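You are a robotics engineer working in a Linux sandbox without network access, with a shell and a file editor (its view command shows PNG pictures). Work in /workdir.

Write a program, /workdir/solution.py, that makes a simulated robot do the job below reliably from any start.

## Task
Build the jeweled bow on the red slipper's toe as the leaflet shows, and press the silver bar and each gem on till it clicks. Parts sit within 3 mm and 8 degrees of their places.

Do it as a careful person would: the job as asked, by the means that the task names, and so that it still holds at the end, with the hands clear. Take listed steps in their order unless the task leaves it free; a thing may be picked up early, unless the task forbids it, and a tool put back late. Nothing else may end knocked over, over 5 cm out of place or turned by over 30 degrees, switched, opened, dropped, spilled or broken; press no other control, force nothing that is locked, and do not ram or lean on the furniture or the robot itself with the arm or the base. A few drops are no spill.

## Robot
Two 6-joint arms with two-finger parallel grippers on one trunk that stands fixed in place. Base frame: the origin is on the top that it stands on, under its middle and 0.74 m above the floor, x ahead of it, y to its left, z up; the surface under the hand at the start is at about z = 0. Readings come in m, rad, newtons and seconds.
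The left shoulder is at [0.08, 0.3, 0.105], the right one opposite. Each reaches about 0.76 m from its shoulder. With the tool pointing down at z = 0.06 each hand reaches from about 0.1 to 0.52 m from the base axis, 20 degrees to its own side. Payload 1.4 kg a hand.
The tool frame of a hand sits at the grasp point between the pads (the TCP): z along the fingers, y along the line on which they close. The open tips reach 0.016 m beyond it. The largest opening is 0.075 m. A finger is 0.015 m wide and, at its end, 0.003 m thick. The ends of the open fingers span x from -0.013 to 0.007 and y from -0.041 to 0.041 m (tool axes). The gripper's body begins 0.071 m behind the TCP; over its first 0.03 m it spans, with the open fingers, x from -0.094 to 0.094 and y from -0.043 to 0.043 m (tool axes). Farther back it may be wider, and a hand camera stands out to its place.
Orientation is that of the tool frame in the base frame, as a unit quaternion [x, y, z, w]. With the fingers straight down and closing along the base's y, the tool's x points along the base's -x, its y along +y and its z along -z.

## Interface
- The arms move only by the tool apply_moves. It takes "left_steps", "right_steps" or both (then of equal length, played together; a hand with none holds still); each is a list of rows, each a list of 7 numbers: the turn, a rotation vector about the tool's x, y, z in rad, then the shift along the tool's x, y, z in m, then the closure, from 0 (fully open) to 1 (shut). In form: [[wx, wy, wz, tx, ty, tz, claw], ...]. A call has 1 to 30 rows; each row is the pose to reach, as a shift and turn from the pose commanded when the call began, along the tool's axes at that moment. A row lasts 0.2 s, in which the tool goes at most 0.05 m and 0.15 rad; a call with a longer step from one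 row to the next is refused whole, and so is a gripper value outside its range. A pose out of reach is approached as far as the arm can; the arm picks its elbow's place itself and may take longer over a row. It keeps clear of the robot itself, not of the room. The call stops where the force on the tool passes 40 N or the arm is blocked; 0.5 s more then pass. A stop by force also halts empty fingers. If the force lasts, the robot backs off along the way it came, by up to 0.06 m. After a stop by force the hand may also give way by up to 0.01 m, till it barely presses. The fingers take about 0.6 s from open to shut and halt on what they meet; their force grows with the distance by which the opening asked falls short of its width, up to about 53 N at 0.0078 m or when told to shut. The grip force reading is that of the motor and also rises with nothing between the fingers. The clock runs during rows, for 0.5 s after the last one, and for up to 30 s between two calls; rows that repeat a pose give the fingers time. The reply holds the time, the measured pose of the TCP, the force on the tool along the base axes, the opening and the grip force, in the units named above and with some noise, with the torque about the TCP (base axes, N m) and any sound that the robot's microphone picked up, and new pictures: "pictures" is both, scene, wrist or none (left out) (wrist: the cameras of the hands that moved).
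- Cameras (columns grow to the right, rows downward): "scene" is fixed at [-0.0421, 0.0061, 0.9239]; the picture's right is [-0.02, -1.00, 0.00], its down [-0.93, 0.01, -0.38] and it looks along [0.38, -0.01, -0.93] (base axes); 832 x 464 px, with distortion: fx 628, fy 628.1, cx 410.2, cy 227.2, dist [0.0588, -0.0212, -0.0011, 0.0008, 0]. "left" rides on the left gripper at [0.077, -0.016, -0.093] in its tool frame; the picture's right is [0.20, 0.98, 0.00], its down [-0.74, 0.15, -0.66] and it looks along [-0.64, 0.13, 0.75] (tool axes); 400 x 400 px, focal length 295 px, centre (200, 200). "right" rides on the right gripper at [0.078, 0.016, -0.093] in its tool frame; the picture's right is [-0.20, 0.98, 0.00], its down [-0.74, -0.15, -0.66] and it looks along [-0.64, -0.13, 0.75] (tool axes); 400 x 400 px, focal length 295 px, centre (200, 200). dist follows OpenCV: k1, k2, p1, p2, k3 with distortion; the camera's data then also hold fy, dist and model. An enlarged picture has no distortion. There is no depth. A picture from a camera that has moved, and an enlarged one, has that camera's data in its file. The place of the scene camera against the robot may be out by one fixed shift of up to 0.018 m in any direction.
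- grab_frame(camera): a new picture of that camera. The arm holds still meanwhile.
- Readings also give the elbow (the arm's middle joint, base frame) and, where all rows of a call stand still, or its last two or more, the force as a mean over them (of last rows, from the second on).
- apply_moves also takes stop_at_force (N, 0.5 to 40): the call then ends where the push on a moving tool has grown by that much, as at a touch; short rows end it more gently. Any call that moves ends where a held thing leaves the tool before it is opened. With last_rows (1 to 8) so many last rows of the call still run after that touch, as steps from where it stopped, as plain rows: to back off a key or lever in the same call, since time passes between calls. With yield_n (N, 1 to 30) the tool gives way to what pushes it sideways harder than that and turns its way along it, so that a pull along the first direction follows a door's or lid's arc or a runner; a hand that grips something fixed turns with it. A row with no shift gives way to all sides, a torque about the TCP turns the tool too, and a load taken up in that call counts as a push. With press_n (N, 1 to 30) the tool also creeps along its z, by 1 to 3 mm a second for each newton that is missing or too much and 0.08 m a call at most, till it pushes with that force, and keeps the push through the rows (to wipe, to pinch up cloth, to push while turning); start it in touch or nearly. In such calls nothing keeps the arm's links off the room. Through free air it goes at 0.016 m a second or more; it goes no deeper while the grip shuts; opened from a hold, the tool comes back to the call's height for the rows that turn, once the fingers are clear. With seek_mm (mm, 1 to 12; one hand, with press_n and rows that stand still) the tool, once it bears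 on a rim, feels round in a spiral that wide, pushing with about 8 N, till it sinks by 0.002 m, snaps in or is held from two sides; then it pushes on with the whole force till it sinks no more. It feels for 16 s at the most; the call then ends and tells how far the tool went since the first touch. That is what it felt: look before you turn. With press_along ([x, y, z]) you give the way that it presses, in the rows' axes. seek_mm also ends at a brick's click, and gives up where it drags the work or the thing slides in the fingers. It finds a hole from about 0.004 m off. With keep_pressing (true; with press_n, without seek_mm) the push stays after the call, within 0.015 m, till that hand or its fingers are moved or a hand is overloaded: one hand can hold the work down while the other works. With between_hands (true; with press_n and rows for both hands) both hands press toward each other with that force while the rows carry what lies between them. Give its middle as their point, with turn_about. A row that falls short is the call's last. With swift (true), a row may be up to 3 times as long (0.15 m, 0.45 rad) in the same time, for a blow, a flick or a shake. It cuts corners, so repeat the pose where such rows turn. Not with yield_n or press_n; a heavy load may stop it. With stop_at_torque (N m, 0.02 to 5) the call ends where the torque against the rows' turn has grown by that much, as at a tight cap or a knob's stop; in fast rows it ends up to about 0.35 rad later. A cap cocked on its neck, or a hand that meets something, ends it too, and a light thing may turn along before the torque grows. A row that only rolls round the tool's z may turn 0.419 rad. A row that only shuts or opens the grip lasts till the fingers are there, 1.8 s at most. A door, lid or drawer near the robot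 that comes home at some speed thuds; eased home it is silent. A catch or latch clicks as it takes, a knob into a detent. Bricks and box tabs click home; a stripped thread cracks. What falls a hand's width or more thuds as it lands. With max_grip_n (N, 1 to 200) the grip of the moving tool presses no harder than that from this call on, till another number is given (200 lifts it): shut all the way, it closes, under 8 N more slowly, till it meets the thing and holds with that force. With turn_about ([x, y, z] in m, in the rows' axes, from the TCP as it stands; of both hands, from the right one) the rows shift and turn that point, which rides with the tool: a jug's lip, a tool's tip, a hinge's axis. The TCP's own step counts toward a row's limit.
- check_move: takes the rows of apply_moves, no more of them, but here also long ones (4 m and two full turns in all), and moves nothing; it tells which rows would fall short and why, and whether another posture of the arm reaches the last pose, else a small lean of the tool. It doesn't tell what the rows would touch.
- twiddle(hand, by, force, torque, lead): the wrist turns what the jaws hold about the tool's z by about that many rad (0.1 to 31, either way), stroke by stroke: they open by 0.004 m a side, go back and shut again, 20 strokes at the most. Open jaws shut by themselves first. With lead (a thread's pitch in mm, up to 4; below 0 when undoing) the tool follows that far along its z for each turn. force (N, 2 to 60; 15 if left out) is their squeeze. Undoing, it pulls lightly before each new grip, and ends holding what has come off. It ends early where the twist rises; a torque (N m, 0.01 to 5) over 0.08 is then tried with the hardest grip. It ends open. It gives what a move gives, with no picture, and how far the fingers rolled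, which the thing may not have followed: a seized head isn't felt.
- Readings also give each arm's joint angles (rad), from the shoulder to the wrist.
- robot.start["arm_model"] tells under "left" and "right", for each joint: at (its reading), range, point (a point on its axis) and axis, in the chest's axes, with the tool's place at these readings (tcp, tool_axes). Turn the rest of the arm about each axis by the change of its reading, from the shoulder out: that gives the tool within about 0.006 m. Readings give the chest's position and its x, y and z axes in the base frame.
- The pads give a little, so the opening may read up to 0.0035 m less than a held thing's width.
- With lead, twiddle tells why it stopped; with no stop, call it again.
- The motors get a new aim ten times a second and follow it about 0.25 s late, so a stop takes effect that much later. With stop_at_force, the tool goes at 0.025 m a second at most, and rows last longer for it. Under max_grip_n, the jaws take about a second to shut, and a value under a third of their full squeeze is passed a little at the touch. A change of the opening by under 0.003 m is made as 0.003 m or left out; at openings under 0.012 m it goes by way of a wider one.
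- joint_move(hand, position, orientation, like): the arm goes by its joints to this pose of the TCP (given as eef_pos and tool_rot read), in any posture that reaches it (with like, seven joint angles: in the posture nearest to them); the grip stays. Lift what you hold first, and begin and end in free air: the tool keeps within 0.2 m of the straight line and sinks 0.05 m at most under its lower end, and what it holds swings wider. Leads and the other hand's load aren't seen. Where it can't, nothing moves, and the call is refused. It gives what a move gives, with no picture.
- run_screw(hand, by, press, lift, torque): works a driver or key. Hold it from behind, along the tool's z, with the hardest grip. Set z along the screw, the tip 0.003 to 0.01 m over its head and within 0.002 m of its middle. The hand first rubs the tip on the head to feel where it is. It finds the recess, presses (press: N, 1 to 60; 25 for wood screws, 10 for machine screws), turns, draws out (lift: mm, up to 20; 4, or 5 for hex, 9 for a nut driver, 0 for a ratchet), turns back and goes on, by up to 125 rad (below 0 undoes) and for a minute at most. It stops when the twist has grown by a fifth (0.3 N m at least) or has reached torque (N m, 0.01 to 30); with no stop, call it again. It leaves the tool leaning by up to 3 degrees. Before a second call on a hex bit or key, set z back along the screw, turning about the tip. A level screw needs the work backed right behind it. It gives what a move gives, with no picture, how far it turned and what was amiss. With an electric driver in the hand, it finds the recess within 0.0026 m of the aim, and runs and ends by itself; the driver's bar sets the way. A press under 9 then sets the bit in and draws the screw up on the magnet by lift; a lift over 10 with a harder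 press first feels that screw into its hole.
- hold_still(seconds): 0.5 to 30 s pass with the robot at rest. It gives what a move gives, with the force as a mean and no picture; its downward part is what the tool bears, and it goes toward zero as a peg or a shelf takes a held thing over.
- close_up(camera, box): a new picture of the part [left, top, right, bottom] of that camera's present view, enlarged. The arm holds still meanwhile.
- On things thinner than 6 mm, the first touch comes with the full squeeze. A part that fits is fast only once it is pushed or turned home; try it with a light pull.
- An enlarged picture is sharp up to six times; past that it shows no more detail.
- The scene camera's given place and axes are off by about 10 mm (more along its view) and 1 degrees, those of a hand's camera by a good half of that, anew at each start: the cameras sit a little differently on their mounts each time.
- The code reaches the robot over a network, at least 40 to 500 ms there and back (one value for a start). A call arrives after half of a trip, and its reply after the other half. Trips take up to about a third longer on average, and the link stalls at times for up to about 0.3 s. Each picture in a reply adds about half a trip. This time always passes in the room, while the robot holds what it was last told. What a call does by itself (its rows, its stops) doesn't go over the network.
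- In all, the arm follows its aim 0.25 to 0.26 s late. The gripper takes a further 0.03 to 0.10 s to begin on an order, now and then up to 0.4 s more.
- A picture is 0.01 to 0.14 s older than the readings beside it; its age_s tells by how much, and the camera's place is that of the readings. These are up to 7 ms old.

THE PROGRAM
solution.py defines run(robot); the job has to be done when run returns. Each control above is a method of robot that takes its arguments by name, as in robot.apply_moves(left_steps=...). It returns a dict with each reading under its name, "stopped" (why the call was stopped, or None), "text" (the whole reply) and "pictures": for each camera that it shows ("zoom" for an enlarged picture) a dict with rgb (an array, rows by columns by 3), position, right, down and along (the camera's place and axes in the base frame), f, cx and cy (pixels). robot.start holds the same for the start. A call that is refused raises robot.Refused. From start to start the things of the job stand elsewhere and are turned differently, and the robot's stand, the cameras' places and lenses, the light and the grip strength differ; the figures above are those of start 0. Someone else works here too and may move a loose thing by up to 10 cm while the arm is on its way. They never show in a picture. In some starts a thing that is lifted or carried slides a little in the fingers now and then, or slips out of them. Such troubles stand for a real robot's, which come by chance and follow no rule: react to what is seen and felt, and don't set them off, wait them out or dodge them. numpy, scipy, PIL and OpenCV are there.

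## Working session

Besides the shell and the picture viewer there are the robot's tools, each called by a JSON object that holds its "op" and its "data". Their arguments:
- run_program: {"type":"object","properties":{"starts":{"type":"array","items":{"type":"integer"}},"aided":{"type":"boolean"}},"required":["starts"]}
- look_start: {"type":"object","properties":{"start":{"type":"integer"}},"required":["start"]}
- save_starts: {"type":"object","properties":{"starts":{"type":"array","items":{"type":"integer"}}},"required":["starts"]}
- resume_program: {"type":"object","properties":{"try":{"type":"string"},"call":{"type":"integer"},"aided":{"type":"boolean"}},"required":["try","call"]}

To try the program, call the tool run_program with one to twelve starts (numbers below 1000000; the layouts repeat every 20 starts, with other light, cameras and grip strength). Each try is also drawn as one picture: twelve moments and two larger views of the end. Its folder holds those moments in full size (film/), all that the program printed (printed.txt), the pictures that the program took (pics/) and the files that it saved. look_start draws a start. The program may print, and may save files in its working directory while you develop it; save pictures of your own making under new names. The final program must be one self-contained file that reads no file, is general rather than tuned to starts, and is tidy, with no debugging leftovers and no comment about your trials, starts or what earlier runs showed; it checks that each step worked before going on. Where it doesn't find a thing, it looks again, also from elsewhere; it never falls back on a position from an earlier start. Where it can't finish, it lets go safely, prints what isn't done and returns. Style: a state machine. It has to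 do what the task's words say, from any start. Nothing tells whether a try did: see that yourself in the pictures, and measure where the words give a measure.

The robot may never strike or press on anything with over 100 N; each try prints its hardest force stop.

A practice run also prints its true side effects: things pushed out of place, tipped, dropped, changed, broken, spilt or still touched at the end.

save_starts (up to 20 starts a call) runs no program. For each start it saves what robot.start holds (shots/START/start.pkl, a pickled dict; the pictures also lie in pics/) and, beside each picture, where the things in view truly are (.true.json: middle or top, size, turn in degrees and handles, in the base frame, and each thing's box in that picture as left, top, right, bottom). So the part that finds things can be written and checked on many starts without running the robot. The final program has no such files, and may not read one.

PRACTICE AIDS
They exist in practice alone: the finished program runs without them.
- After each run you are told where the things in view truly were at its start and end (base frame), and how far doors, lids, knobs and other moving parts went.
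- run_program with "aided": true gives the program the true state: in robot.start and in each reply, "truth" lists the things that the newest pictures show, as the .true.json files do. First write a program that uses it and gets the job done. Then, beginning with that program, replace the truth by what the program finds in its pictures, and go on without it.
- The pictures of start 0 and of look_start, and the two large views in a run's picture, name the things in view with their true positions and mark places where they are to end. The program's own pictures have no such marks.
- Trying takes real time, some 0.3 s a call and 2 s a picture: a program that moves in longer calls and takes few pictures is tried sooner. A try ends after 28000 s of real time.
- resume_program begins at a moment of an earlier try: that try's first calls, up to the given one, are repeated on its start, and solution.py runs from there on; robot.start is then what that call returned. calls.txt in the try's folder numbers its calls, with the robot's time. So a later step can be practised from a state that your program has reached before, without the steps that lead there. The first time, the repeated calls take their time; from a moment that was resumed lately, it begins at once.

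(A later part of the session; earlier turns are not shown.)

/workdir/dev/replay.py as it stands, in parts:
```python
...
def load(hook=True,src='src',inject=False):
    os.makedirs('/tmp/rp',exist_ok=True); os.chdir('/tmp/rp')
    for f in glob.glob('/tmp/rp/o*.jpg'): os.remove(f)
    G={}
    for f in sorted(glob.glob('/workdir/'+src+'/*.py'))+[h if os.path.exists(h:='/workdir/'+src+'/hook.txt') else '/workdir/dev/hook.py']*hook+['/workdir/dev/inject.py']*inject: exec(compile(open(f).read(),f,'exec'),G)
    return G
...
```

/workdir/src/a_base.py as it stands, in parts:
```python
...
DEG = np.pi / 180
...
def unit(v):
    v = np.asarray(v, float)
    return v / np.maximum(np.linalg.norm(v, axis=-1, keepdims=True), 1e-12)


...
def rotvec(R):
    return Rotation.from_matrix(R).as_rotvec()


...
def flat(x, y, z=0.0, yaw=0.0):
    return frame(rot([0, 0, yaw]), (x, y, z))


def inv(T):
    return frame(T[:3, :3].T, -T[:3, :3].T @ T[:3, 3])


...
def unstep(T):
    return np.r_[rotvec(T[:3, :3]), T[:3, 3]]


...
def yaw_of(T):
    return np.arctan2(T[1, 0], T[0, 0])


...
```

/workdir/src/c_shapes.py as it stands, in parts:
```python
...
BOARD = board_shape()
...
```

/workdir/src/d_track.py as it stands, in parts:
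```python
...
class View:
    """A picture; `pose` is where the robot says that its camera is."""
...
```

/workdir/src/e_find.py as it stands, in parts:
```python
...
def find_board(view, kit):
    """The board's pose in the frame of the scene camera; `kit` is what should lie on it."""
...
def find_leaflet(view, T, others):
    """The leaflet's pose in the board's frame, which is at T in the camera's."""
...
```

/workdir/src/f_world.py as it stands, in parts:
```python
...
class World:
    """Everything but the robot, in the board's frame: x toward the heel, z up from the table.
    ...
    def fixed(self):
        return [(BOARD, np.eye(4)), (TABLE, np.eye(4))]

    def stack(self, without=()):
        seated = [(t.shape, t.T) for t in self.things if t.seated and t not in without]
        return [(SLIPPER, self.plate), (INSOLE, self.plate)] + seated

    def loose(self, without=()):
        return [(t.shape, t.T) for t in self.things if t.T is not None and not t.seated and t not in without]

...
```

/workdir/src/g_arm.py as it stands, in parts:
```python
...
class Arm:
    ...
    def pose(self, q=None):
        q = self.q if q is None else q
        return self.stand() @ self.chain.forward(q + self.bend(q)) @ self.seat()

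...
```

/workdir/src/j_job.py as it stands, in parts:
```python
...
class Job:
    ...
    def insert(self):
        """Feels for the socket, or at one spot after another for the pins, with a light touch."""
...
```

View /workdir/v.png

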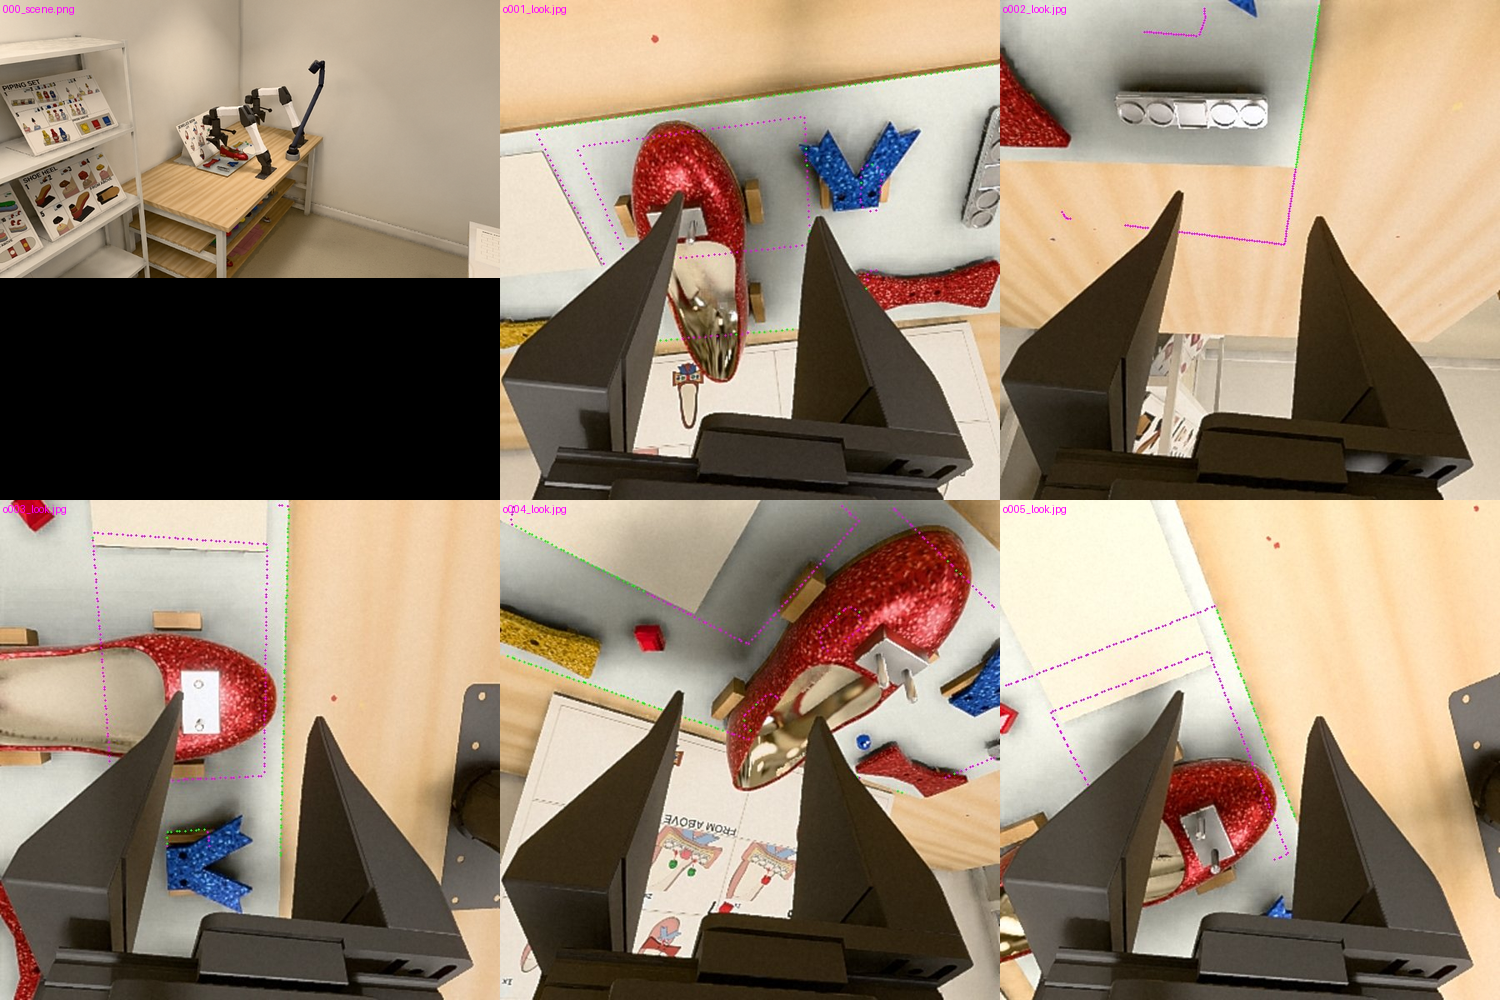

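```bash
cd /workdir && cat src/e_find.py; cat src/d_track.py
```

```text
# ---------------------------------------------------------------- finding things anywhere

def resemblance(view, paint, blur):
    """For each pixel, how much it looks like the paint: 0 to 1."""
    shares = view.features(blur)[..., :3]
    warmth = shares[..., 0] - shares[..., 2]
    if paint == "wood":
        return np.clip((warmth - 0.05) / 0.08, 0, 1) * (warmth < 0.38)
    if paint in ("board", "paper"):
        bright = view.features(blur)[..., 3] > np.log(1.0 if paint == "board" else 1.6) + np.log(view.level)
        return np.clip(2 - np.linalg.norm(shares - TINT[PAINT[paint]], axis=2) / 0.05, 0, 1) * bright
    return np.clip(2 - np.linalg.norm(shares - TINT[PAINT[paint]], axis=2) / 0.12, 0, 1)


def best_place(view, T, marks, places):
    """The place (x, y, yaw, in the frame T of the camera's) at which the marks, points for each
    paint, fall best on their colours; and that score, 0 to 1."""
    score = np.zeros(len(places))
    c, s = np.cos(places[:, 2:]), np.sin(places[:, 2:])
    for paint, X in marks:
        image = np.pad(resemblance(view, paint, 2.0), 1)
        there = np.stack([places[:, :1] + c * X[:, 0] - s * X[:, 1],
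                          places[:, 1:2] + s * X[:, 0] + c * X[:, 1], 0 * c + X[:, 2]], -1)
        uv = np.clip(view.project(carry(T, there)) + 1.5, 0, view.size + 1).astype(int)
        score += image[uv[..., 1], uv[..., 0]].mean(1) / len(marks)
    x, y, yaw = places[score.argmax()]
    return flat(x, y, 0, yaw), score.max()


def top_points(scene, paint, count, reach=(0.14, 0.3)):
    """Points of that paint on the things of the scene, as seen from high above."""
    above = frame(np.diag([1.0, -1, -1]), (0, 0, 5))
    xy = grid(*(np.arange(-r, r, 0.006) for r in reach))
    rays = np.c_[xy / 5, np.ones(len(xy))]
    depth, found = cast([(shape, above @ T) for shape, T in scene], rays)
    X = carry(above, (rays * np.minimum(depth, 9)[:, None])[found == PAINT[paint]])
    return X[np.random.default_rng(0).permutation(len(X))[:count]]


def balance(view, T, scene):
    """Takes the board's grey as white, if enough of it is in view."""
    uv = grid(*(np.linspace(4, n - 5, 36) for n in view.size))
    paint = cast([(shape, T @ P) for shape, P in scene], view.rays(uv))[1]
    colours = sample(view.rgb, uv[None])[0]
    for name in ("board", "pad"):
        seen = colours[(paint == PAINT[name]) & (colours.max(1) < 253) & (colours.sum(1) > 120)]
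        if len(seen) >= 30:
            white = np.median(seen / seen.sum(1, keepdims=True), 0) / TINT[PAINT[name]]
            if np.abs(white / view.white - 1).max() < 0.25:
                view.set_white(white)
            return


def find_board(view, kit):
    """The board's pose in the frame of the scene camera; `kit` is what should lie on it."""
    pixels = view.rgb.reshape(-1, 3)
    pixels = pixels[pixels.max(1) < 253]
    white = pixels[np.argsort(pixels.min(1))[-len(pixels) // 20:]].mean(0)
    view.set_white(3 * white / white.sum() * [0.96, 1, 1.04])
    scene = kit + [(TABLE, np.eye(4))]
    marks = [(paint, top_points(scene, paint, 30)) for paint in ("red", "gold", "blue", "board", "wood")]
    places = grid(np.arange(0.15, 0.6, 0.015), np.arange(-0.5, 0.5, 0.015), np.arange(-180, 180, 6) * DEG)
    T = inv(view.pose) @ best_place(view, inv(view.pose), marks, places)[0]
    fit = Fit(T)
    for prior in (spread((1, 1, 2.5), (10, 10, 10)), spread(1, 4)):
        balance(view, fit.T, scene)
        fit = measure([view], fit.T, prior, scene)
    return fit


def find_leaflet(view, T, others):
    """The leaflet's pose in the board's frame, which is at T in the camera's."""
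    face = grid([0.004, 0.015, 0.05], np.linspace(-0.2, 0.2, 11))
    marks = [("paper", np.c_[face[:, 0] * 0.7, face[:, 1], face[:, 0] + 0.002]),
             ("wood", np.vstack([grid([-0.005, -0.012], np.linspace(-0.2, 0.2, 9), [0]),
                                 grid([-0.005, 0.02], [-0.23, -0.22, 0.22, 0.23], [0])]))]
    places = grid(np.arange(0.13, 0.22, 0.004), np.arange(-0.3, 0.3, 0.008), np.arange(-12, 13, 1.5) * DEG)
    place = best_place(view, T, marks, places)[0]
    others = [(shape, T @ P) for shape, P in others]
    fit = measure([view], T @ place, spread((0, 0, 1), (3, 8, 0)), [(LEAFLET, np.eye(4))], others)
    fit.T = inv(T) @ fit.T
    return fit

# ---------------------------------------------------------------- measuring outlines

class View:
    """A picture; `pose` is where the robot says that its camera is."""

    def __init__(self, picture):
        self.rgb = np.asarray(picture["rgb"], np.float32)
        self.f = float(picture["f"])
        self.centre = np.array([picture["cx"], picture["cy"]], float) - 0.5
        self.size = np.array(self.rgb.shape[1::-1])
        axes = np.array([picture["right"], picture["down"], picture["along"]], float).T
        self.pose = frame(rot(rotvec(axes)), picture["position"])
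        self.level = float(np.median(self.rgb))
        self.set_white(np.ones(3))

    def set_white(self, white):
        self.white, self.cache = white, {}

    def features(self, blur):
        """Shares of red, green and blue and the logarithm of the brightness."""
        if blur not in self.cache:
            c = cv2.GaussianBlur(self.rgb, (0, 0), blur) / self.white.astype(np.float32) + 5
            total = c.sum(2, keepdims=True)
            self.cache[blur] = np.dstack([c / total, np.log(total)])
        return self.cache[blur]

    def project(self, X):
        return self.centre + self.f * X[..., :2] / np.maximum(X[..., 2:], 1e-6)

    def rays(self, uv):
        uv = np.asarray(uv, float)
        return np.concatenate([(uv - self.centre) / self.f, np.ones(uv.shape[:-1] + (1,))], -1)

    def holds(self, uv, border=0):
        return np.all((uv >= border) & (uv <= self.size - 1 - border), -1)


def sample(image, uv):
    uv = uv.astype(np.float32)
    return cv2.remap(image, uv[..., 0], uv[..., 1], cv2.INTER_LINEAR, borderMode=cv2.BORDER_REPLICATE)


def cast(scene, rays):
    """First hits of camera rays on a list of (shape, pose in the camera's frame)."""
    depth, paint = np.full(len(rays), np.inf), np.full(len(rays), PAINT["other"])
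    for shape, T in scene:
        t, p = shape.cast(inv(T)[:3, 3], rays @ T[:3, :3])
        nearer = t < depth
        depth[nearer], paint[nearer] = t[nearer], p[nearer]
    return depth, paint


def contrast_table():
    """For each pair of paints: how the features should step, how they are weighed, and
    whether the step may go either way."""
    n = len(TINT)
    change, weight, either = np.zeros((n, n, 4)), np.zeros((n, n, 4)), np.zeros((n, n), bool)
    change[..., :3] = TINT[:, None] - TINT[None]
    weight[np.linalg.norm(change, axis=2) > 0.08, :3] = 1

    def by_brightness(a, b, amount, tint=0.0):
        for i, j, s in ((PAINT[a], PAINT[b], 1), (PAINT[b], PAINT[a], -1)):
            change[i, j, 3], weight[i, j] = s * amount, (tint, tint, tint, 0.2)

    for name in ("board", "pad", "wood", "paper", "other", "silver"):
        by_brightness("finger", name, -0.8)
    by_brightness("pad", "board", 0.18, tint=1.0)
    by_brightness("silver", "board", 0.2)
    by_brightness("silver", "pad", 0.2)
    for name in ("board", "pad"):
        either[PAINT["silver"], PAINT[name]] = either[PAINT[name], PAINT["silver"]] = True
    for name in TINTS:
        if name != "finger":
            weight[PAINT["other"], PAINT[name]] = weight[PAINT[name], PAINT["other"]] = 0
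    return change, weight, either


CHANGE, WEIGHT, EITHER = contrast_table()


class Outline:
    """Points on the visible outline of `parts`, (shape, pose in the frame T) each."""

    def __init__(self, view, T, parts, others, count=250, gap=3.0):
        scene = [(s, T @ P) for s, P in parts] + list(others)
        ends, out, paint, part, sides = [], [], [], [], []
        for k, (shape, P) in enumerate(parts):
            C = T @ P
            slant = np.einsum("efk,ek->ef", shape.faces, unit(inv(C)[:3, 3] - shape.ends[:, 0]))
            low, high = slant.min(1), slant.max(1)
            crease = shape.glossy & (low > 0) & (low < 0.36) & (high > 0.36)
            rim = crease | (low <= 0) & (high > 0.14 * shape.glossy)
            spans = np.take_along_axis(shape.spans, slant.argsort(1), 1)
            sides.append((spans * np.c_[low * crease, high * (high < 0.45) * shape.glossy])[rim])
            ends.append(carry(C, shape.ends[rim]))
            out.append(shape.faces[rim].sum(1) @ C[:3, :3].T)
            paint.append(shape.paint[shape.owner[rim]])
            part.append(np.full(rim.sum(), k))
        ends, out, paint, part, sides = map(np.concatenate, (ends, out, paint, part, sides))
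        uv = view.project(ends)
        length = np.linalg.norm(uv[:, 1] - uv[:, 0], axis=1)
        seen = (ends[..., 2].min(1) > 0.02) & view.holds(uv.mean(1), -length[:, None] / 2)
        run = np.r_[0, np.cumsum(length * seen)]
        spacing = max(2.0, run[-1] / (3 * count))
        at = np.arange(spacing / 2, run[-1], spacing)
        e = np.searchsorted(run, at, side="right") - 1
        X = ends[e, 0] + ((at - run[e]) / length[e])[:, None] * (ends[e, 1] - ends[e, 0])
        along = unit(uv[e, 1] - uv[e, 0])
        n = np.c_[along[:, 1], -along[:, 0]]
        plane = np.cross(ends[e, 0], ends[e, 1])
        n *= np.sign(np.sum(plane[:, :2] * n, 1) * np.sum(plane * out[e], 1))[:, None]
        u, inner = view.project(X), paint[e]
        keep = view.holds(u, 4)
        X, u, n, inner, part = X[keep], u[keep], n[keep], inner[keep], part[e][keep]
        sides = sides[e][keep] * view.f / X[:, 2:]
        beyond = u + 1.1 * sides[:, :1] * n
        depth, found = cast(scene, view.rays(np.vstack([u - gap * n, u - 0.1 * n, beyond + 0.1 * n, beyond + gap * n])))
        depth, found = depth.reshape(4, -1), found.reshape(4, -1)
        outer = found[3]
        keep = ((found[0] == inner) & (depth[1] > X[:, 2] - 0.004) & (depth[2] > X[:, 2] - 0.0005)
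                & (found[2] != inner) & (TINT_GAP[found[2], outer] < 0.08) & WEIGHT[inner, outer].any(1))
        keep = np.flatnonzero(keep)
        keep = keep[np.linspace(0, len(keep) - 1, min(len(keep), count)).astype(int)]
        self.view, self.T = view, T
        self.X, self.u, self.n = carry(inv(T), X[keep]), u[keep], n[keep]
        self.inner, self.outer, self.part = inner[keep], outer[keep], part[keep]
        self.leeway = np.where(sides[keep].max(1) > 3, 0.6 * sides[keep].max(1), np.inf)
        self.weight = WEIGHT[self.inner, self.outer]
        self.change = CHANGE[self.inner, self.outer] * self.weight

    def jacobian(self, T):
        """The points in the picture, and how they move with a small step of the frame T."""
        C = carry(T, self.X)
        D = np.zeros((len(C), 2, 3))
        D[:, 0, 0] = D[:, 1, 1] = 1
        D[:, :, 2] = -C[:, :2] / C[:, 2:]
        D = (D * (self.view.f / C[:, 2])[:, None, None]) @ T[:3, :3]
        return self.view.project(C), np.concatenate([np.cross(self.X[:, None], D), D], 2)

    def likeness(self, jump):
        """How well steps in the features (points by trials by 4) match: about 1 if they do."""
        size = np.linalg.norm(self.change, axis=1)[:, None]
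        jump = jump * self.weight[:, None] / size[..., None]
        share = np.einsum("ptk,pk->pt", jump, self.change / size)
        astray = np.sqrt(np.maximum(np.sum(jump * jump, 2) - share ** 2, 0))
        either = EITHER[self.inner, self.outer][:, None]
        return np.where(either, np.abs(share), share) - 1.2 * astray

    def snap(self, reach):
        """Finds each point's edge in the picture, within `reach` px along its normal."""
        view, w = self.view, 6
        s = np.arange(-2 * int(reach + 1) - w - 6, 2 * int(reach + 1) + w + 7) / 2
        uv = self.u[:, None] + s[:, None] * self.n[:, None]
        total = np.cumsum(sample(view.features(0.6), uv), 1)
        jump = (total[:, w:-w - 1] - total[:, :-2 * w - 1] - total[:, 2 * w + 1:] + total[:, w + 1:-w]) / w
        where = s[w + 1:-w]
        like = self.likeness(jump) * view.holds(uv[:, w + 1:-w], 2)
        peak = np.zeros_like(like, bool)
        peak[:, 5:-5] = (like[:, 5:-5] >= like[:, 4:-6]) & (like[:, 5:-5] >= like[:, 6:-4])
        merit = np.minimum(like, 1.0) * peak * (np.abs(where) < self.leeway[:, None]) / (1 + (where / reach) ** 2)
        best, rows = merit.argmax(1), np.arange(len(merit))
        self.found = merit[rows, best] > 0.18
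        a, b = TINT[self.inner], TINT[self.outer]
        swap = (np.linalg.norm(a - 1 / 3, axis=1) < np.linalg.norm(b - 1 / 3, axis=1))[:, None]
        plain = unit(np.where(swap, a, b))
        channel = (a - b) - plain * np.sum((a - b) * plain, 1, keepdims=True)
        channel = np.where(self.weight[:, 3:] > 0, np.sign(jump[rows, best, 3:]), channel)
        level = np.einsum("psk,pk->ps", sample(view.rgb, uv) / view.white, channel)
        near = np.clip(best, 5, len(where) - 6)[:, None] + w + 1 + np.arange(-4, 5)
        slope = np.maximum(level[rows[:, None], near - 1] - level[rows[:, None], near + 1], 1e-6) ** 2
        self.edge = self.u + self.n * (np.sum(slope * s[near], 1) / slope.sum(1))[:, None]
        glare = sample(view.rgb, self.u[:, None] + np.array([[-3], [3]]) * self.n[:, None]).min(2).max(1) > 248
        self.excused = np.isfinite(self.leeway) | glare & (self.weight[:, 3] > 0)


TINT_GAP = np.linalg.norm(TINT[:, None] - TINT[None], axis=2)


class Fit:
    """A measured pose: the share of the outline and the number of its points that were found, and
    the information that they give on a step of the pose."""

    def __init__(self, T, share=0.0, points=0, information=np.zeros((6, 6)), outlines=()):
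        self.T, self.share, self.points = T, share, points
        self.information, self.outlines = information, outlines
        self.merit = share - 12 / max(points, 1)


def spread(turn, shift):
    """The prior of a pose: columns are its independent errors, from sizes in degrees and mm."""
    return np.diag(np.r_[np.broadcast_to(turn, 3) * DEG, np.broadcast_to(shift, 3) * MM])


def search(view, T, prior, parts, others):
    """The error within the prior at which the outline matches best, by shrinking random trials."""
    rng = np.random.default_rng(0)
    z, scatter = np.zeros(prior.shape[1]), np.eye(prior.shape[1]) * 1.2
    for _ in range(7):
        P = T @ step(prior @ z)
        line = Outline(view, P, parts, others, count=140)
        if len(line.X) < 8:
            break
        J = line.jacobian(P)[1] @ prior
        size = np.sqrt(np.mean(np.sum(np.einsum("pk,pkz->pz", line.n, J @ scatter) ** 2, 1)))
        if size < 1.5:
            break
        trials = rng.standard_normal((900, len(z))) @ scatter.T
        trials[0] = 0
        uv = line.u[:, None] + np.einsum("pkz,tz->ptk", J, trials)
        blur = 1.0 if size < 6 else 2.0 if size < 14 else 3.5
        image, across = view.features(blur), line.n[:, None] * (1 + 1.4 * blur)
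        like = line.likeness(sample(image, uv - across) - sample(image, uv + across))
        score = np.mean(np.clip(like, 0, 0.8) * view.holds(uv), 0) - 0.002 * np.sum((z + trials) ** 2, 1)
        best = trials[np.argsort(-score)[:25]]
        z = z + best[0]
        around = best - best[0]
        scatter = np.linalg.cholesky(0.5 * around.T @ around / len(best) + 0.03 * scatter @ scatter.T)
    return z


def measure(views, T, prior, parts, others=(), wide=True):
    """Fits the pose T (in the camera's frame) that carries `parts` to pictures from one place. Blur
    may swell or shrink a whole outline a little; that is fitted along and then dropped."""
    z = search(views[0], T, prior, parts, others) if wide else np.zeros(prior.shape[1])
    P, lines, swell = T @ step(prior @ z), [], 0.0
    rounds = [(views[:1], 7), (views[:1], 4)] + [(views, 5)] * (len(views) > 1) + [(views, 3)]
    for some, reach in rounds:
        lines = [line for line in (Outline(v, P, parts, others) for v in some) if len(line.X)]
        if not lines:
            return Fit(T)
        for line in lines:
            line.snap(reach)
        for loose in (0.5 * reach, 0.3 * reach, 0.9, 0.9):
            information, pull = np.diag([0.0] * 6 + [1]), np.zeros(7)
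            for line in lines:
                u, J = line.jacobian(P)
                scale = MM * line.view.f / carry(P, line.X)[:, 2]
                J = np.c_[np.einsum("pk,pkx->px", line.n, J), np.hypot(0.25, 0.08 * scale)]
                miss, noise = np.sum(line.n * (line.edge - u), 1), np.hypot(0.4, 0.06 * scale)
                line.miss = miss - swell * J[:, 6]
                line.good = line.found & (np.abs(line.miss) < 3 * noise)
                weight = line.found / (1 + (line.miss / (2 * noise * loose)) ** 2) ** 2 / noise ** 2
                weight *= min(1.0, 50 / max(line.found.sum(), 1))
                information += J.T @ (J * weight[:, None])
                pull += J.T @ (weight * miss)
            swell, share = pull[6] / information[6, 6], information[:6, 6] / information[6, 6]
            information, pull = information[:6, :6] - np.outer(share, information[6, :6]), pull[:6] - share * pull[6]
            z = z + np.linalg.solve(prior.T @ information @ prior + np.eye(len(z)), prior.T @ pull - z)
            P = T @ step(prior @ z)
    good = sum(line.good.sum() for line in lines)
    missing = sum(np.sum(~line.good * (1 - 0.75 * line.excused)) for line in lines)
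    return Fit(P, good / max(good + missing, 1), good, information, lines)
```

```bash
cd /workdir && cat > dev/t29.py <<'EOF'
# first board estimate against truth over all logged runs
import sys; sys.path.insert(0,'/workdir/dev')
from replay import *
G=load(hook=False); globals().update({k:v for k,v in G.items() if not k.startswith('__')})
import io
np.set_printoptions(precision=1,suppress=True,linewidth=200)
B={0:(.36,.01),1:(.36,.16),3:(.26,.31),8:(.26,.31),4:(.36,.31),17:(.36,.31),5:(.31,.21),6:(.31,.06),9:(.36,.26),14:(.36,.26),16:(.26,.26),18:(.31,.16)}
B.update({k:(.36,.21) for k in (2,7,10,13,19)}); B.update({k:(.31,.31) for k in (11,12,15)})
seen=set()
for d in sorted(glob.glob('/workdir/runs/02[1-9]_start*'),key=lambda d:(int(d.split('start')[1])%20,d)):
    s=int(d.split('start')[1])
    if s in seen or not os.path.exists(d+'/log.pkl'): continue
    L=pickle.load(open(d+'/log.pkl','rb'))
    if not L or 'pictures' not in L[0]: continue
    seen.add(s); p=L[0]['pictures']['zoom']; p=dict(p,rgb=np.array(Image.open(io.BytesIO(p['rgb'])))); v=View(p); w=World()
    fit=find_board(v,[(BOARD,np.eye(4))]+w.stack()+w.loose()); b=v.pose@fit.T; t=np.array([*B[s%20],0])
    print(s,s%20,'dist %.2f'%np.linalg.norm(v.pose[:3,3]-t),'err',(b[:3,3]-t)*1e3,'rot',rotvec(b[:3,:3])/DEG,'share %.2f %d'%(fit.share,fit.points),flush=True)
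EOF
python3 dev/t29.py; ls shots | wc -l
```

```text
200 0 dist 1.00 err [ 9.1 15.7 15.9] rot [ 0.5 -1.2 -0.3] share 0.97 243
400 0 dist 1.01 err [-28.   17.3   6.1] rot [ 0.4  0.4 -0.2] share 1.00 249
201 1 dist 1.07 err [-28.8   5.6  11.2] rot [0.2 0.4 0.8] share 0.95 237
301 1 dist 1.07 err [ 14.9 -17.3   3.9] rot [-0.5 -0.7 -1.3] share 0.93 232
401 1 dist 1.07 err [24.9  0.6 10.3] rot [ 0.4 -1.1 -0.9] share 0.95 237
102 2 dist 0.81 err [-13.3   4.6  12.6] rot [-0.5  0.4 -0.3] share 0.91 224
402 2 dist 1.64 err [-33.7 -19.5   1.4] rot [-0.   0.4 -0.9] share 0.75 183
103 3 dist 0.96 err [ -5.2  27.6 -14.5] rot [0.6 0.4 1.1] share 0.82 204
203 3 dist 1.15 err [-16.   -0.6  -6.3] rot [-0.2 -0.3  0.3] share 0.88 221
403 3 dist 1.15 err [  3.1 -15.6  -8.3] rot [-0.4 -0.  -0.3] share 0.90 224
104 4 dist 1.12 err [-13.    1.2  12.6] rot [-0.2 -0.2  0.3] share 1.00 250
404 4 dist 1.15 err [-15.  -19.2  -9. ] rot [-0.9  0.4 -0.6] share 0.95 237
205 5 dist 1.02 err [  0.9  -8.5 -13.1] rot [ 0.5 -0.  -0.8] share 0.86 214
405 5 dist 0.88 err [10.  -3.3  2.3] rot [-0.1  0.6  0.6] share 0.89 217
106 6 dist 1.00 err [-15.9 -16.7  17.5] rot [-0.   0.   0.3] share 0.94 234
406 6 dist 1.01 err [-13.    3.4  15.1] rot [ 0.5  0.1 -0.2] share 0.98 245
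107 7 dist 1.37 err [-36.   -3.4 -15.8] rot [ 0.2  0.7 -0.1] share 0.84 210
207 7 dist 0.77 err [-1.7  3.4  2.7] rot [-0.2 -0.1 -0.3] share 0.84 209
407 7 dist 0.82 err [13.4 10.  -0.7] rot [ 0.4 -0.6  1. ] share 0.96 239
208 8 dist 1.12 err [23.4 -9.3  0.4] rot [ 0.1 -0.1 -0.8] share 0.90 225
408 8 dist 0.97 err [-2.7 -7.1 21.9] rot [-1.  -1.1  0.2] share 0.81 203
109 9 dist 0.85 err [ 9.6 -5.1  4.3] rot [ 0.4 -0.8  0.3] share 0.89 218
209 9 dist 0.85 err [  9.6  -4.5 -10.8] rot [ 0.2  0.7 -0. ] share 0.89 217
9 9 dist 1.72 err [-7.5 14.3 13.8] rot [ 0.7 -0.4 -0.9] share 0.81 203
409 9 dist 0.87 err [ -7.6  -8.3 -14.3] rot [ 0.4  0.3 -1.2] share 0.93 232
110 10 dist 0.85 err [ 14.1  20.4 -14.1] rot [ 1.3 -0.3 -0.6] share 0.80 198
210 10 dist 1.09 err [ 10.1 -17.9   8.1] rot [-0.3  0.2  0.1] share 0.92 229
410 10 dist 0.85 err [ -4.  -15.1  16. ] rot [-0.8 -0.5  0.2] share 0.84 210
211 11 dist 1.17 err [18.8 27.2  3.2] rot [ 0.8 -0.2  0. ] share 0.94 236
411 11 dist 1.32 err [ 13.2 -15.3  23.7] rot [-1.  -0.9 -0.5] share 0.75 184
412 12 dist 1.18 err [-12.6   0.2  -6.3] rot [-0.8  0.4  0.3] share 0.81 199
213 13 dist 1.09 err [ 30.2 -29.    9.7] rot [-0.9 -0.9 -0.6] share 0.93 231
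313 13 dist 0.82 err [  1.3 -10.3 -10.9] rot [ 0.6 -0.6 -1.1] share 0.91 225
413 13 dist 1.09 err [22.  -8.7 13.7] rot [ 0.4 -0.9 -0.9] share 0.88 219
114 14 dist 1.24 err [ -6.4 -14.2   0.8] rot [ 0.4 -0.4 -0.9] share 0.84 211
214 14 dist 0.87 err [  5.  -19.6 -10.7] rot [ 0.8 -0.3 -0.4] share 0.80 196
414 14 dist 0.86 err [ 1.4 22.7 -8.3] rot [1.2 0.2 0.9] share 0.87 217
215 15 dist 1.17 err [-23.9 -13.5  28.9] rot [-0.3 -0.3  0.3] share 0.93 232
315 15 dist 1.17 err [-3.4 -5.7 -9.1] rot [-0.5 -0.  -0.7] share 0.97 242
415 15 dist 0.78 err [ 0.9 -3.3 20.3] rot [-0.  -0.9 -0.4] share 0.90 225
116 16 dist 1.17 err [ 8.6  9.4 -4.9] rot [-0.1 -0.2 -0.5] share 0.92 231
216 16 dist 1.17 err [ 11.9 -19.5  29. ] rot [-0.5 -0.9 -0.1] share 0.95 238
16 16 dist 1.04 err [ 0.6  0.6 -7.9] rot [-0.4  0.1  0.7] share 0.86 213
416 16 dist 1.17 err [-15.3 -21.1   8. ] rot [-0.2  0.4 -0.5] share 0.90 224
117 17 dist 1.13 err [ 4.5 19.3  6.3] rot [ 0.4 -0.4 -1.1] share 0.96 239
417 17 dist 1.13 err [13.1 21.2 11.1] rot [ 0.4 -0.9  0.1] share 0.98 245
118 18 dist 1.06 err [ -1.2   6.9 -17.4] rot [-0.6  0.1 -0. ] share 0.95 238
218 18 dist 1.06 err [ 1.9 10.8 -2.9] rot [-0.4 -0.6 -0.1] share 0.88 220
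418 18 dist 1.06 err [-6.3  4.6  8.8] rot [-0.   0.1 -0. ] share 0.97 242
119 19 dist 1.09 err [ 11.5 -32.6  16.6] rot [ 0.2 -0.3 -1.7] share 0.94 236
219 19 dist 1.09 err [ 8.3 -3.2  3.7] rot [ 0.2 -0.6 -0.6] share 0.96 239
419 19 dist 2.70 err [-41.2 151.4   5.7] rot [2.1 1.2 1. ] share 0.78 152
20
```

{"op": "save_starts", "data": {"starts": [1000,1001,1002,1003,1004,1005,1006,1007,1008,1009,1010,1011,1012,1013,1014,1015,1016,1017,1018,1019]}}

```text
shots/1000: start.pkl, pics/000_scene.true.json, pics/000_right.true.json, pics/000_left.true.json
shots/1001: start.pkl, pics/000_scene.true.json, pics/000_right.true.json, pics/000_left.true.json
shots/1002: start.pkl, pics/000_scene.true.json, pics/000_right.true.json, pics/000_left.true.json
shots/1003: start.pkl, pics/000_scene.true.json, pics/000_right.true.json, pics/000_left.true.json
shots/1004: start.pkl, pics/000_scene.true.json, pics/000_right.true.json, pics/000_left.true.json
shots/1005: start.pkl, pics/000_scene.true.json, pics/000_right.true.json, pics/000_left.true.json
shots/1006: start.pkl, pics/000_scene.true.json, pics/000_right.true.json, pics/000_left.true.json
shots/1007: start.pkl, pics/000_scene.true.json, pics/000_right.true.json, pics/000_left.true.json
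shots/1008: start.pkl, pics/000_scene.true.json, pics/000_right.true.json, pics/000_left.true.json
shots/1009: start.pkl, pics/000_scene.true.json, pics/000_right.true.json, pics/000_left.true.json
shots/1010: start.pkl, pics/000_scene.true.json, pics/000_right.true.json, pics/000_left.true.json
shots/1011: start.pkl, pics/000_scene.true.json, pics/000_right.true.json, pics/000_left.true.json
shots/1012: start.pkl, pics/000_scene.true.json, pics/000_right.true.json, pics/000_left.true.json
shots/1013: start.pkl, pics/000_scene.true.json, pics/000_right.true.json, pics/000_left.true.json
shots/1014: start.pkl, pics/000_scene.true.json, pics/000_right.true.json, pics/000_left.true.json
shots/1015: start.pkl, pics/000_scene.true.json, pics/000_right.true.json, pics/000_left.true.json
shots/1016: start.pkl, pics/000_scene.true.json, pics/000_right.true.json, pics/000_left.true.json
shots/1017: start.pkl, pics/000_scene.true.json, pics/000_right.true.json, pics/000_left.true.json
shots/1018: start.pkl, pics/000_scene.true.json, pics/000_right.true.json, pics/000_left.true.json
shots/1019: start.pkl, pics/000_scene.true.json, pics/000_right.true.json, pics/000_left.true.json
```

{"op": "save_starts", "data": {"starts": [1020,1021,1022,1023,1024,1025,1026,1027,1028,1029,1030,1031,1032,1033,1034,1035,1036,1037,1038,1039]}}

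```text
shots/1020: start.pkl, pics/000_scene.true.json, pics/000_right.true.json, pics/000_left.true.json
shots/1021: start.pkl, pics/000_scene.true.json, pics/000_right.true.json, pics/000_left.true.json
shots/1022: start.pkl, pics/000_scene.true.json, pics/000_right.true.json, pics/000_left.true.json
shots/1023: start.pkl, pics/000_scene.true.json, pics/000_right.true.json, pics/000_left.true.json
shots/1024: start.pkl, pics/000_scene.true.json, pics/000_right.true.json, pics/000_left.true.json
shots/1025: start.pkl, pics/000_scene.true.json, pics/000_right.true.json, pics/000_left.true.json
shots/1026: start.pkl, pics/000_scene.true.json, pics/000_right.true.json, pics/000_left.true.json
shots/1027: start.pkl, pics/000_scene.true.json, pics/000_right.true.json, pics/000_left.true.json
shots/1028: start.pkl, pics/000_scene.true.json, pics/000_right.true.json, pics/000_left.true.json
shots/1029: start.pkl, pics/000_scene.true.json, pics/000_right.true.json, pics/000_left.true.json
shots/1030: start.pkl, pics/000_scene.true.json, pics/000_right.true.json, pics/000_left.true.json
shots/1031: start.pkl, pics/000_scene.true.json, pics/000_right.true.json, pics/000_left.true.json
shots/1032: start.pkl, pics/000_scene.true.json, pics/000_right.true.json, pics/000_left.true.json
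shots/1033: start.pkl, pics/000_scene.true.json, pics/000_right.true.json, pics/000_left.true.json
shots/1034: start.pkl, pics/000_scene.true.json, pics/000_right.true.json, pics/000_left.true.json
shots/1035: start.pkl, pics/000_scene.true.json, pics/000_right.true.json, pics/000_left.true.json
shots/1036: start.pkl, pics/000_scene.true.json, pics/000_right.true.json, pics/000_left.true.json
shots/1037: start.pkl, pics/000_scene.true.json, pics/000_right.true.json, pics/000_left.true.json
shots/1038: start.pkl, pics/000_scene.true.json, pics/000_right.true.json, pics/000_left.true.json
shots/1039: start.pkl, pics/000_scene.true.json, pics/000_right.true.json, pics/000_left.true.json
```

{"op": "save_starts", "data": {"starts": [1040,1041,1042,1043,1044,1045,1046,1047,1048,1049,1050,1051,1052,1053,1054,1055,1056,1057,1058,1059]}}

```text
shots/1040: start.pkl, pics/000_scene.true.json, pics/000_right.true.json, pics/000_left.true.json
shots/1041: start.pkl, pics/000_scene.true.json, pics/000_right.true.json, pics/000_left.true.json
shots/1042: start.pkl, pics/000_scene.true.json, pics/000_right.true.json, pics/000_left.true.json
shots/1043: start.pkl, pics/000_scene.true.json, pics/000_right.true.json, pics/000_left.true.json
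shots/1044: start.pkl, pics/000_scene.true.json, pics/000_right.true.json, pics/000_left.true.json
shots/1045: start.pkl, pics/000_scene.true.json, pics/000_right.true.json, pics/000_left.true.json
shots/1046: start.pkl, pics/000_scene.true.json, pics/000_right.true.json, pics/000_left.true.json
shots/1047: start.pkl, pics/000_scene.true.json, pics/000_right.true.json, pics/000_left.true.json
shots/1048: start.pkl, pics/000_scene.true.json, pics/000_right.true.json, pics/000_left.true.json
shots/1049: start.pkl, pics/000_scene.true.json, pics/000_right.true.json, pics/000_left.true.json
shots/1050: start.pkl, pics/000_scene.true.json, pics/000_right.true.json, pics/000_left.true.json
shots/1051: start.pkl, pics/000_scene.true.json, pics/000_right.true.json, pics/000_left.true.json
shots/1052: start.pkl, pics/000_scene.true.json, pics/000_right.true.json, pics/000_left.true.json
shots/1053: start.pkl, pics/000_scene.true.json, pics/000_right.true.json, pics/000_left.true.json
shots/1054: start.pkl, pics/000_scene.true.json, pics/000_right.true.json, pics/000_left.true.json
shots/1055: start.pkl, pics/000_scene.true.json, pics/000_right.true.json, pics/000_left.true.json
shots/1056: start.pkl, pics/000_scene.true.json, pics/000_right.true.json, pics/000_left.true.json
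shots/1057: start.pkl, pics/000_scene.true.json, pics/000_right.true.json, pics/000_left.true.json
shots/1058: start.pkl, pics/000_scene.true.json, pics/000_right.true.json, pics/000_left.true.json
shots/1059: start.pkl, pics/000_scene.true.json, pics/000_right.true.json, pics/000_left.true.json
```

{"op": "save_starts", "data": {"starts": [1060,1061,1062,1063,1064,1065,1066,1067,1068,1069,1070,1071,1072,1073,1074,1075,1076,1077,1078,1079]}}

```text
shots/1060: start.pkl, pics/000_scene.true.json, pics/000_right.true.json, pics/000_left.true.json
shots/1061: start.pkl, pics/000_scene.true.json, pics/000_right.true.json, pics/000_left.true.json
shots/1062: start.pkl, pics/000_scene.true.json, pics/000_right.true.json, pics/000_left.true.json
shots/1063: start.pkl, pics/000_scene.true.json, pics/000_right.true.json, pics/000_left.true.json
shots/1064: start.pkl, pics/000_scene.true.json, pics/000_right.true.json, pics/000_left.true.json
shots/1065: start.pkl, pics/000_scene.true.json, pics/000_right.true.json, pics/000_left.true.json
shots/1066: start.pkl, pics/000_scene.true.json, pics/000_right.true.json, pics/000_left.true.json
shots/1067: start.pkl, pics/000_scene.true.json, pics/000_right.true.json, pics/000_left.true.json
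shots/1068: start.pkl, pics/000_scene.true.json, pics/000_right.true.json, pics/000_left.true.json
shots/1069: start.pkl, pics/000_scene.true.json, pics/000_right.true.json, pics/000_left.true.json
shots/1070: start.pkl, pics/000_scene.true.json, pics/000_right.true.json, pics/000_left.true.json
shots/1071: start.pkl, pics/000_scene.true.json, pics/000_right.true.json, pics/000_left.true.json
shots/1072: start.pkl, pics/000_scene.true.json, pics/000_right.true.json, pics/000_left.true.json
shots/1073: start.pkl, pics/000_scene.true.json, pics/000_right.true.json, pics/000_left.true.json
shots/1074: start.pkl, pics/000_scene.true.json, pics/000_right.true.json, pics/000_left.true.json
shots/1075: start.pkl, pics/000_scene.true.json, pics/000_right.true.json, pics/000_left.true.json
shots/1076: start.pkl, pics/000_scene.true.json, pics/000_right.true.json, pics/000_left.true.json
shots/1077: start.pkl, pics/000_scene.true.json, pics/000_right.true.json, pics/000_left.true.json
shots/1078: start.pkl, pics/000_scene.true.json, pics/000_right.true.json, pics/000_left.true.json
shots/1079: start.pkl, pics/000_scene.true.json, pics/000_right.true.json, pics/000_left.true.json
```

{"op": "save_starts", "data": {"starts": [1080,1081,1082,1083,1084,1085,1086,1087,1088,1089,1090,1091,1092,1093,1094,1095,1096,1097,1098,1099]}}

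```text
shots/1080: start.pkl, pics/000_scene.true.json, pics/000_right.true.json, pics/000_left.true.json
shots/1081: start.pkl, pics/000_scene.true.json, pics/000_right.true.json, pics/000_left.true.json
shots/1082: start.pkl, pics/000_scene.true.json, pics/000_right.true.json, pics/000_left.true.json
shots/1083: start.pkl, pics/000_scene.true.json, pics/000_right.true.json, pics/000_left.true.json
shots/1084: start.pkl, pics/000_scene.true.json, pics/000_right.true.json, pics/000_left.true.json
shots/1085: start.pkl, pics/000_scene.true.json, pics/000_right.true.json, pics/000_left.true.json
shots/1086: start.pkl, pics/000_scene.true.json, pics/000_right.true.json, pics/000_left.true.json
shots/1087: start.pkl, pics/000_scene.true.json, pics/000_right.true.json, pics/000_left.true.json
shots/1088: start.pkl, pics/000_scene.true.json, pics/000_right.true.json, pics/000_left.true.json
shots/1089: start.pkl, pics/000_scene.true.json, pics/000_right.true.json, pics/000_left.true.json
shots/1090: start.pkl, pics/000_scene.true.json, pics/000_right.true.json, pics/000_left.true.json
shots/1091: start.pkl, pics/000_scene.true.json, pics/000_right.true.json, pics/000_left.true.json
shots/1092: start.pkl, pics/000_scene.true.json, pics/000_right.true.json, pics/000_left.true.json
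shots/1093: start.pkl, pics/000_scene.true.json, pics/000_right.true.json, pics/000_left.true.json
shots/1094: start.pkl, pics/000_scene.true.json, pics/000_right.true.json, pics/000_left.true.json
shots/1095: start.pkl, pics/000_scene.true.json, pics/000_right.true.json, pics/000_left.true.json
shots/1096: start.pkl, pics/000_scene.true.json, pics/000_right.true.json, pics/000_left.true.json
shots/1097: start.pkl, pics/000_scene.true.json, pics/000_right.true.json, pics/000_left.true.json
shots/1098: start.pkl, pics/000_scene.true.json, pics/000_right.true.json, pics/000_left.true.json
shots/1099: start.pkl, pics/000_scene.true.json, pics/000_right.true.json, pics/000_left.true.json
```

{"op": "save_starts", "data": {"starts": [1100,1101,1102,1103,1104,1105,1106,1107,1108,1109,1110,1111,1112,1113,1114,1115,1116,1117,1118,1119]}}

```text
shots/1100: start.pkl, pics/000_scene.true.json, pics/000_right.true.json, pics/000_left.true.json
shots/1101: start.pkl, pics/000_scene.true.json, pics/000_right.true.json, pics/000_left.true.json
shots/1102: start.pkl, pics/000_scene.true.json, pics/000_right.true.json, pics/000_left.true.json
shots/1103: start.pkl, pics/000_scene.true.json, pics/000_right.true.json, pics/000_left.true.json
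shots/1104: start.pkl, pics/000_scene.true.json, pics/000_right.true.json, pics/000_left.true.json
shots/1105: start.pkl, pics/000_scene.true.json, pics/000_right.true.json, pics/000_left.true.json
shots/1106: start.pkl, pics/000_scene.true.json, pics/000_right.true.json, pics/000_left.true.json
shots/1107: start.pkl, pics/000_scene.true.json, pics/000_right.true.json, pics/000_left.true.json
shots/1108: start.pkl, pics/000_scene.true.json, pics/000_right.true.json, pics/000_left.true.json
shots/1109: start.pkl, pics/000_scene.true.json, pics/000_right.true.json, pics/000_left.true.json
shots/1110: start.pkl, pics/000_scene.true.json, pics/000_right.true.json, pics/000_left.true.json
shots/1111: start.pkl, pics/000_scene.true.json, pics/000_right.true.json, pics/000_left.true.json
shots/1112: start.pkl, pics/000_scene.true.json, pics/000_right.true.json, pics/000_left.true.json
shots/1113: start.pkl, pics/000_scene.true.json, pics/000_right.true.json, pics/000_left.true.json
shots/1114: start.pkl, pics/000_scene.true.json, pics/000_right.true.json, pics/000_left.true.json
shots/1115: start.pkl, pics/000_scene.true.json, pics/000_right.true.json, pics/000_left.true.json
shots/1116: start.pkl, pics/000_scene.true.json, pics/000_right.true.json, pics/000_left.true.json
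shots/1117: start.pkl, pics/000_scene.true.json, pics/000_right.true.json, pics/000_left.true.json
shots/1118: start.pkl, pics/000_scene.true.json, pics/000_right.true.json, pics/000_left.true.json
shots/1119: start.pkl, pics/000_scene.true.json, pics/000_right.true.json, pics/000_left.true.json
```

```bash
cd /workdir; cat dev/world0.py; cat > dev/t30.py <<'EOF'
# scene finder on saved starts
import sys; sys.path.insert(0,'/workdir/dev')
from replay import *
G=load(hook=False); globals().update({k:v for k,v in G.items() if not k.startswith('__')})
np.set_printoptions(precision=1,suppress=True,linewidth=200)
B={0:(.36,.01),1:(.36,.16),3:(.26,.31),8:(.26,.31),4:(.36,.31),17:(.36,.31),5:(.31,.21),6:(.31,.06),9:(.36,.26),14:(.36,.26),16:(.26,.26),18:(.31,.16)}
B.update({k:(.36,.21) for k in (2,7,10,13,19)}); B.update({k:(.31,.31) for k in (11,12,15)})
def start(s): return pickle.load(open('/workdir/shots/%d/start.pkl'%s,'rb'))
def undist(p):
    K=np.array([[p['f'],0,p['cx']-.5],[0,p.get('fy',p['f']),p['cy']-.5],[0,0,1]]); K2=K.copy(); K2[1,1]=p['f']
    return dict(p,rgb=cv2.undistort(np.asarray(p['rgb'],np.uint8),K,np.array(p['dist']),None,K2)) if p.get('dist') else p
LEAF={}
for d in glob.glob('/workdir/shots/*/pics/*.true.json'):
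    j=json.load(open(d)); j=j if isinstance(j,list) else j.get('things',[])
    for t in j:
        if 'leaflet' in t['name']: s=int(d.split('/')[3])%20; LEAF[s]=flat(t['centre'][0]-B[s][0],t['centre'][1]-B[s][1],0,(t['yaw']+90)*DEG)@flat(-.0965,0)
if __name__=='__main__':
  for s in range(int(sys.argv[1]),int(sys.argv[2])):
    p=start(s)['pictures']['scene']; v=View(undist(p)); w=World()
    fit=find_board(v,[(BOARD,np.eye(4))]+w.stack()+w.loose()); b=v.pose@fit.T; t=np.array([*B[s%20],0])
    lf=find_leaflet(v,fit.T,w.fixed()+w.stack()+w.loose()); le=unstep(inv(LEAF[s%20])@lf.T) if s%20 in LEAF else np.zeros(6)
    d=v.pose[:3,3]-t; e=(b[:3,3]-t)*1e3
    print(s,'d %.2f el %2.0f az %4.0f px/cm %.1f'%(np.linalg.norm(d),np.arcsin(unit(d)[2])/DEG,np.arctan2(d[1],d[0])/DEG,v.f/np.linalg.norm(d)/100),'err',e.round().astype(int),'yaw %.1f'%(yaw_of(b)/DEG),'sh %.2f %d'%(fit.share,fit.points),'leaf',(le[3:5]*1e3).round().astype(int),'%.0f'%(le[2]/DEG),p.get('model'),'BAD' if np.abs(e).max()>40 or fit.share<.65 or abs(le[3])>.012 or abs(le[4])>.06 else '',flush=True)
EOF
(OMP_NUM_THREADS=1 python3 dev/t30.py 1000 1060 > /tmp/a.txt 2>&1 &) ; OMP_NUM_THREADS=1 python3 dev/t30.py 1060 1120 > /tmp/b.txt 2>&1; sleep 10; cat /tmp/a.txt /tmp/b.txt > /tmp/c.txt; wc -l /tmp/c.txt; grep BAD /tmp/c.txt; sort -k3 -n -r /tmp/c.txt | head -24;  awk '{print $NF}' /tmp/c.txt | sort | uniq -c
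```

```text
exec(open('/workdir/dev/lib.py').read())
SH=dict(ribbon=ribbon_shape(),large=bow_shape(13,60,29,7,'red'),small=bow_shape(12,50,20,6,'gold'),bar=bar_shape())
HOME=dict(ribbon=flat(-.045,.125,.02),large=flat(.065,.19,.02),small=flat(.075,-.19,.02),bar=flat(-.05,.22,.02,np.pi/2))
PLATE=flat(-.062,0,.062)
def world(): return [(BOARD,np.eye(4)),(SLIPPER,PLATE),(TABLE,np.eye(4))]+[(SH[k],HOME[k]) for k in SH]
BOARDS={s:[t for t in json.load(open(f'/workdir/shots/{s}/pics/000_scene.true.json'))['things'] if 'board' in t['name']][0]['centre'][:2] for s in range(20)}
def scene_view(s):
    p=dict(load_start(s)['pictures']['scene']); K=np.array([[p['f'],0,p['cx']-.5],[0,p['fy'],p['cy']-.5],[0,0,1]])
    p['rgb']=cv2.undistort(np.asarray(p['rgb']),K,np.array(p['dist'])); return View(p)
def truth(s): return json.load(open(f'/workdir/shots/{s}/pics/000_scene.true.json'))['things']
def logview(l):
    v=View(dict(rgb=l['rgb'],f=l['f'],cx=l['centre'][0]+.5,cy=l['centre'][1]+.5,right=[1,0,0],down=[0,1,0],along=[0,0,1],position=[0,0,0])); v.set_white(l['white']); return v
16 /tmp/c.txt
ValueError: The truth value of an array with more than one element is ambiguous. Use a.any() or a.all()
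ValueError: The truth value of an array with more than one element is ambiguous. Use a.any() or a.all()
Traceback (most recent call last):
Traceback (most recent call last):
  File "/workdir/dev/t30.py", line 19, in <module>
  File "/workdir/dev/t30.py", line 19, in <module>
  File "/workdir/dev/t30.py", line 11, in undist
  File "/workdir/dev/t30.py", line 11, in undist
    return dict(p,rgb=cv2.undistort(np.asarray(p['rgb'],np.uint8),K,np.array(p['dist']),None,K2)) if p.get('dist') else p
```

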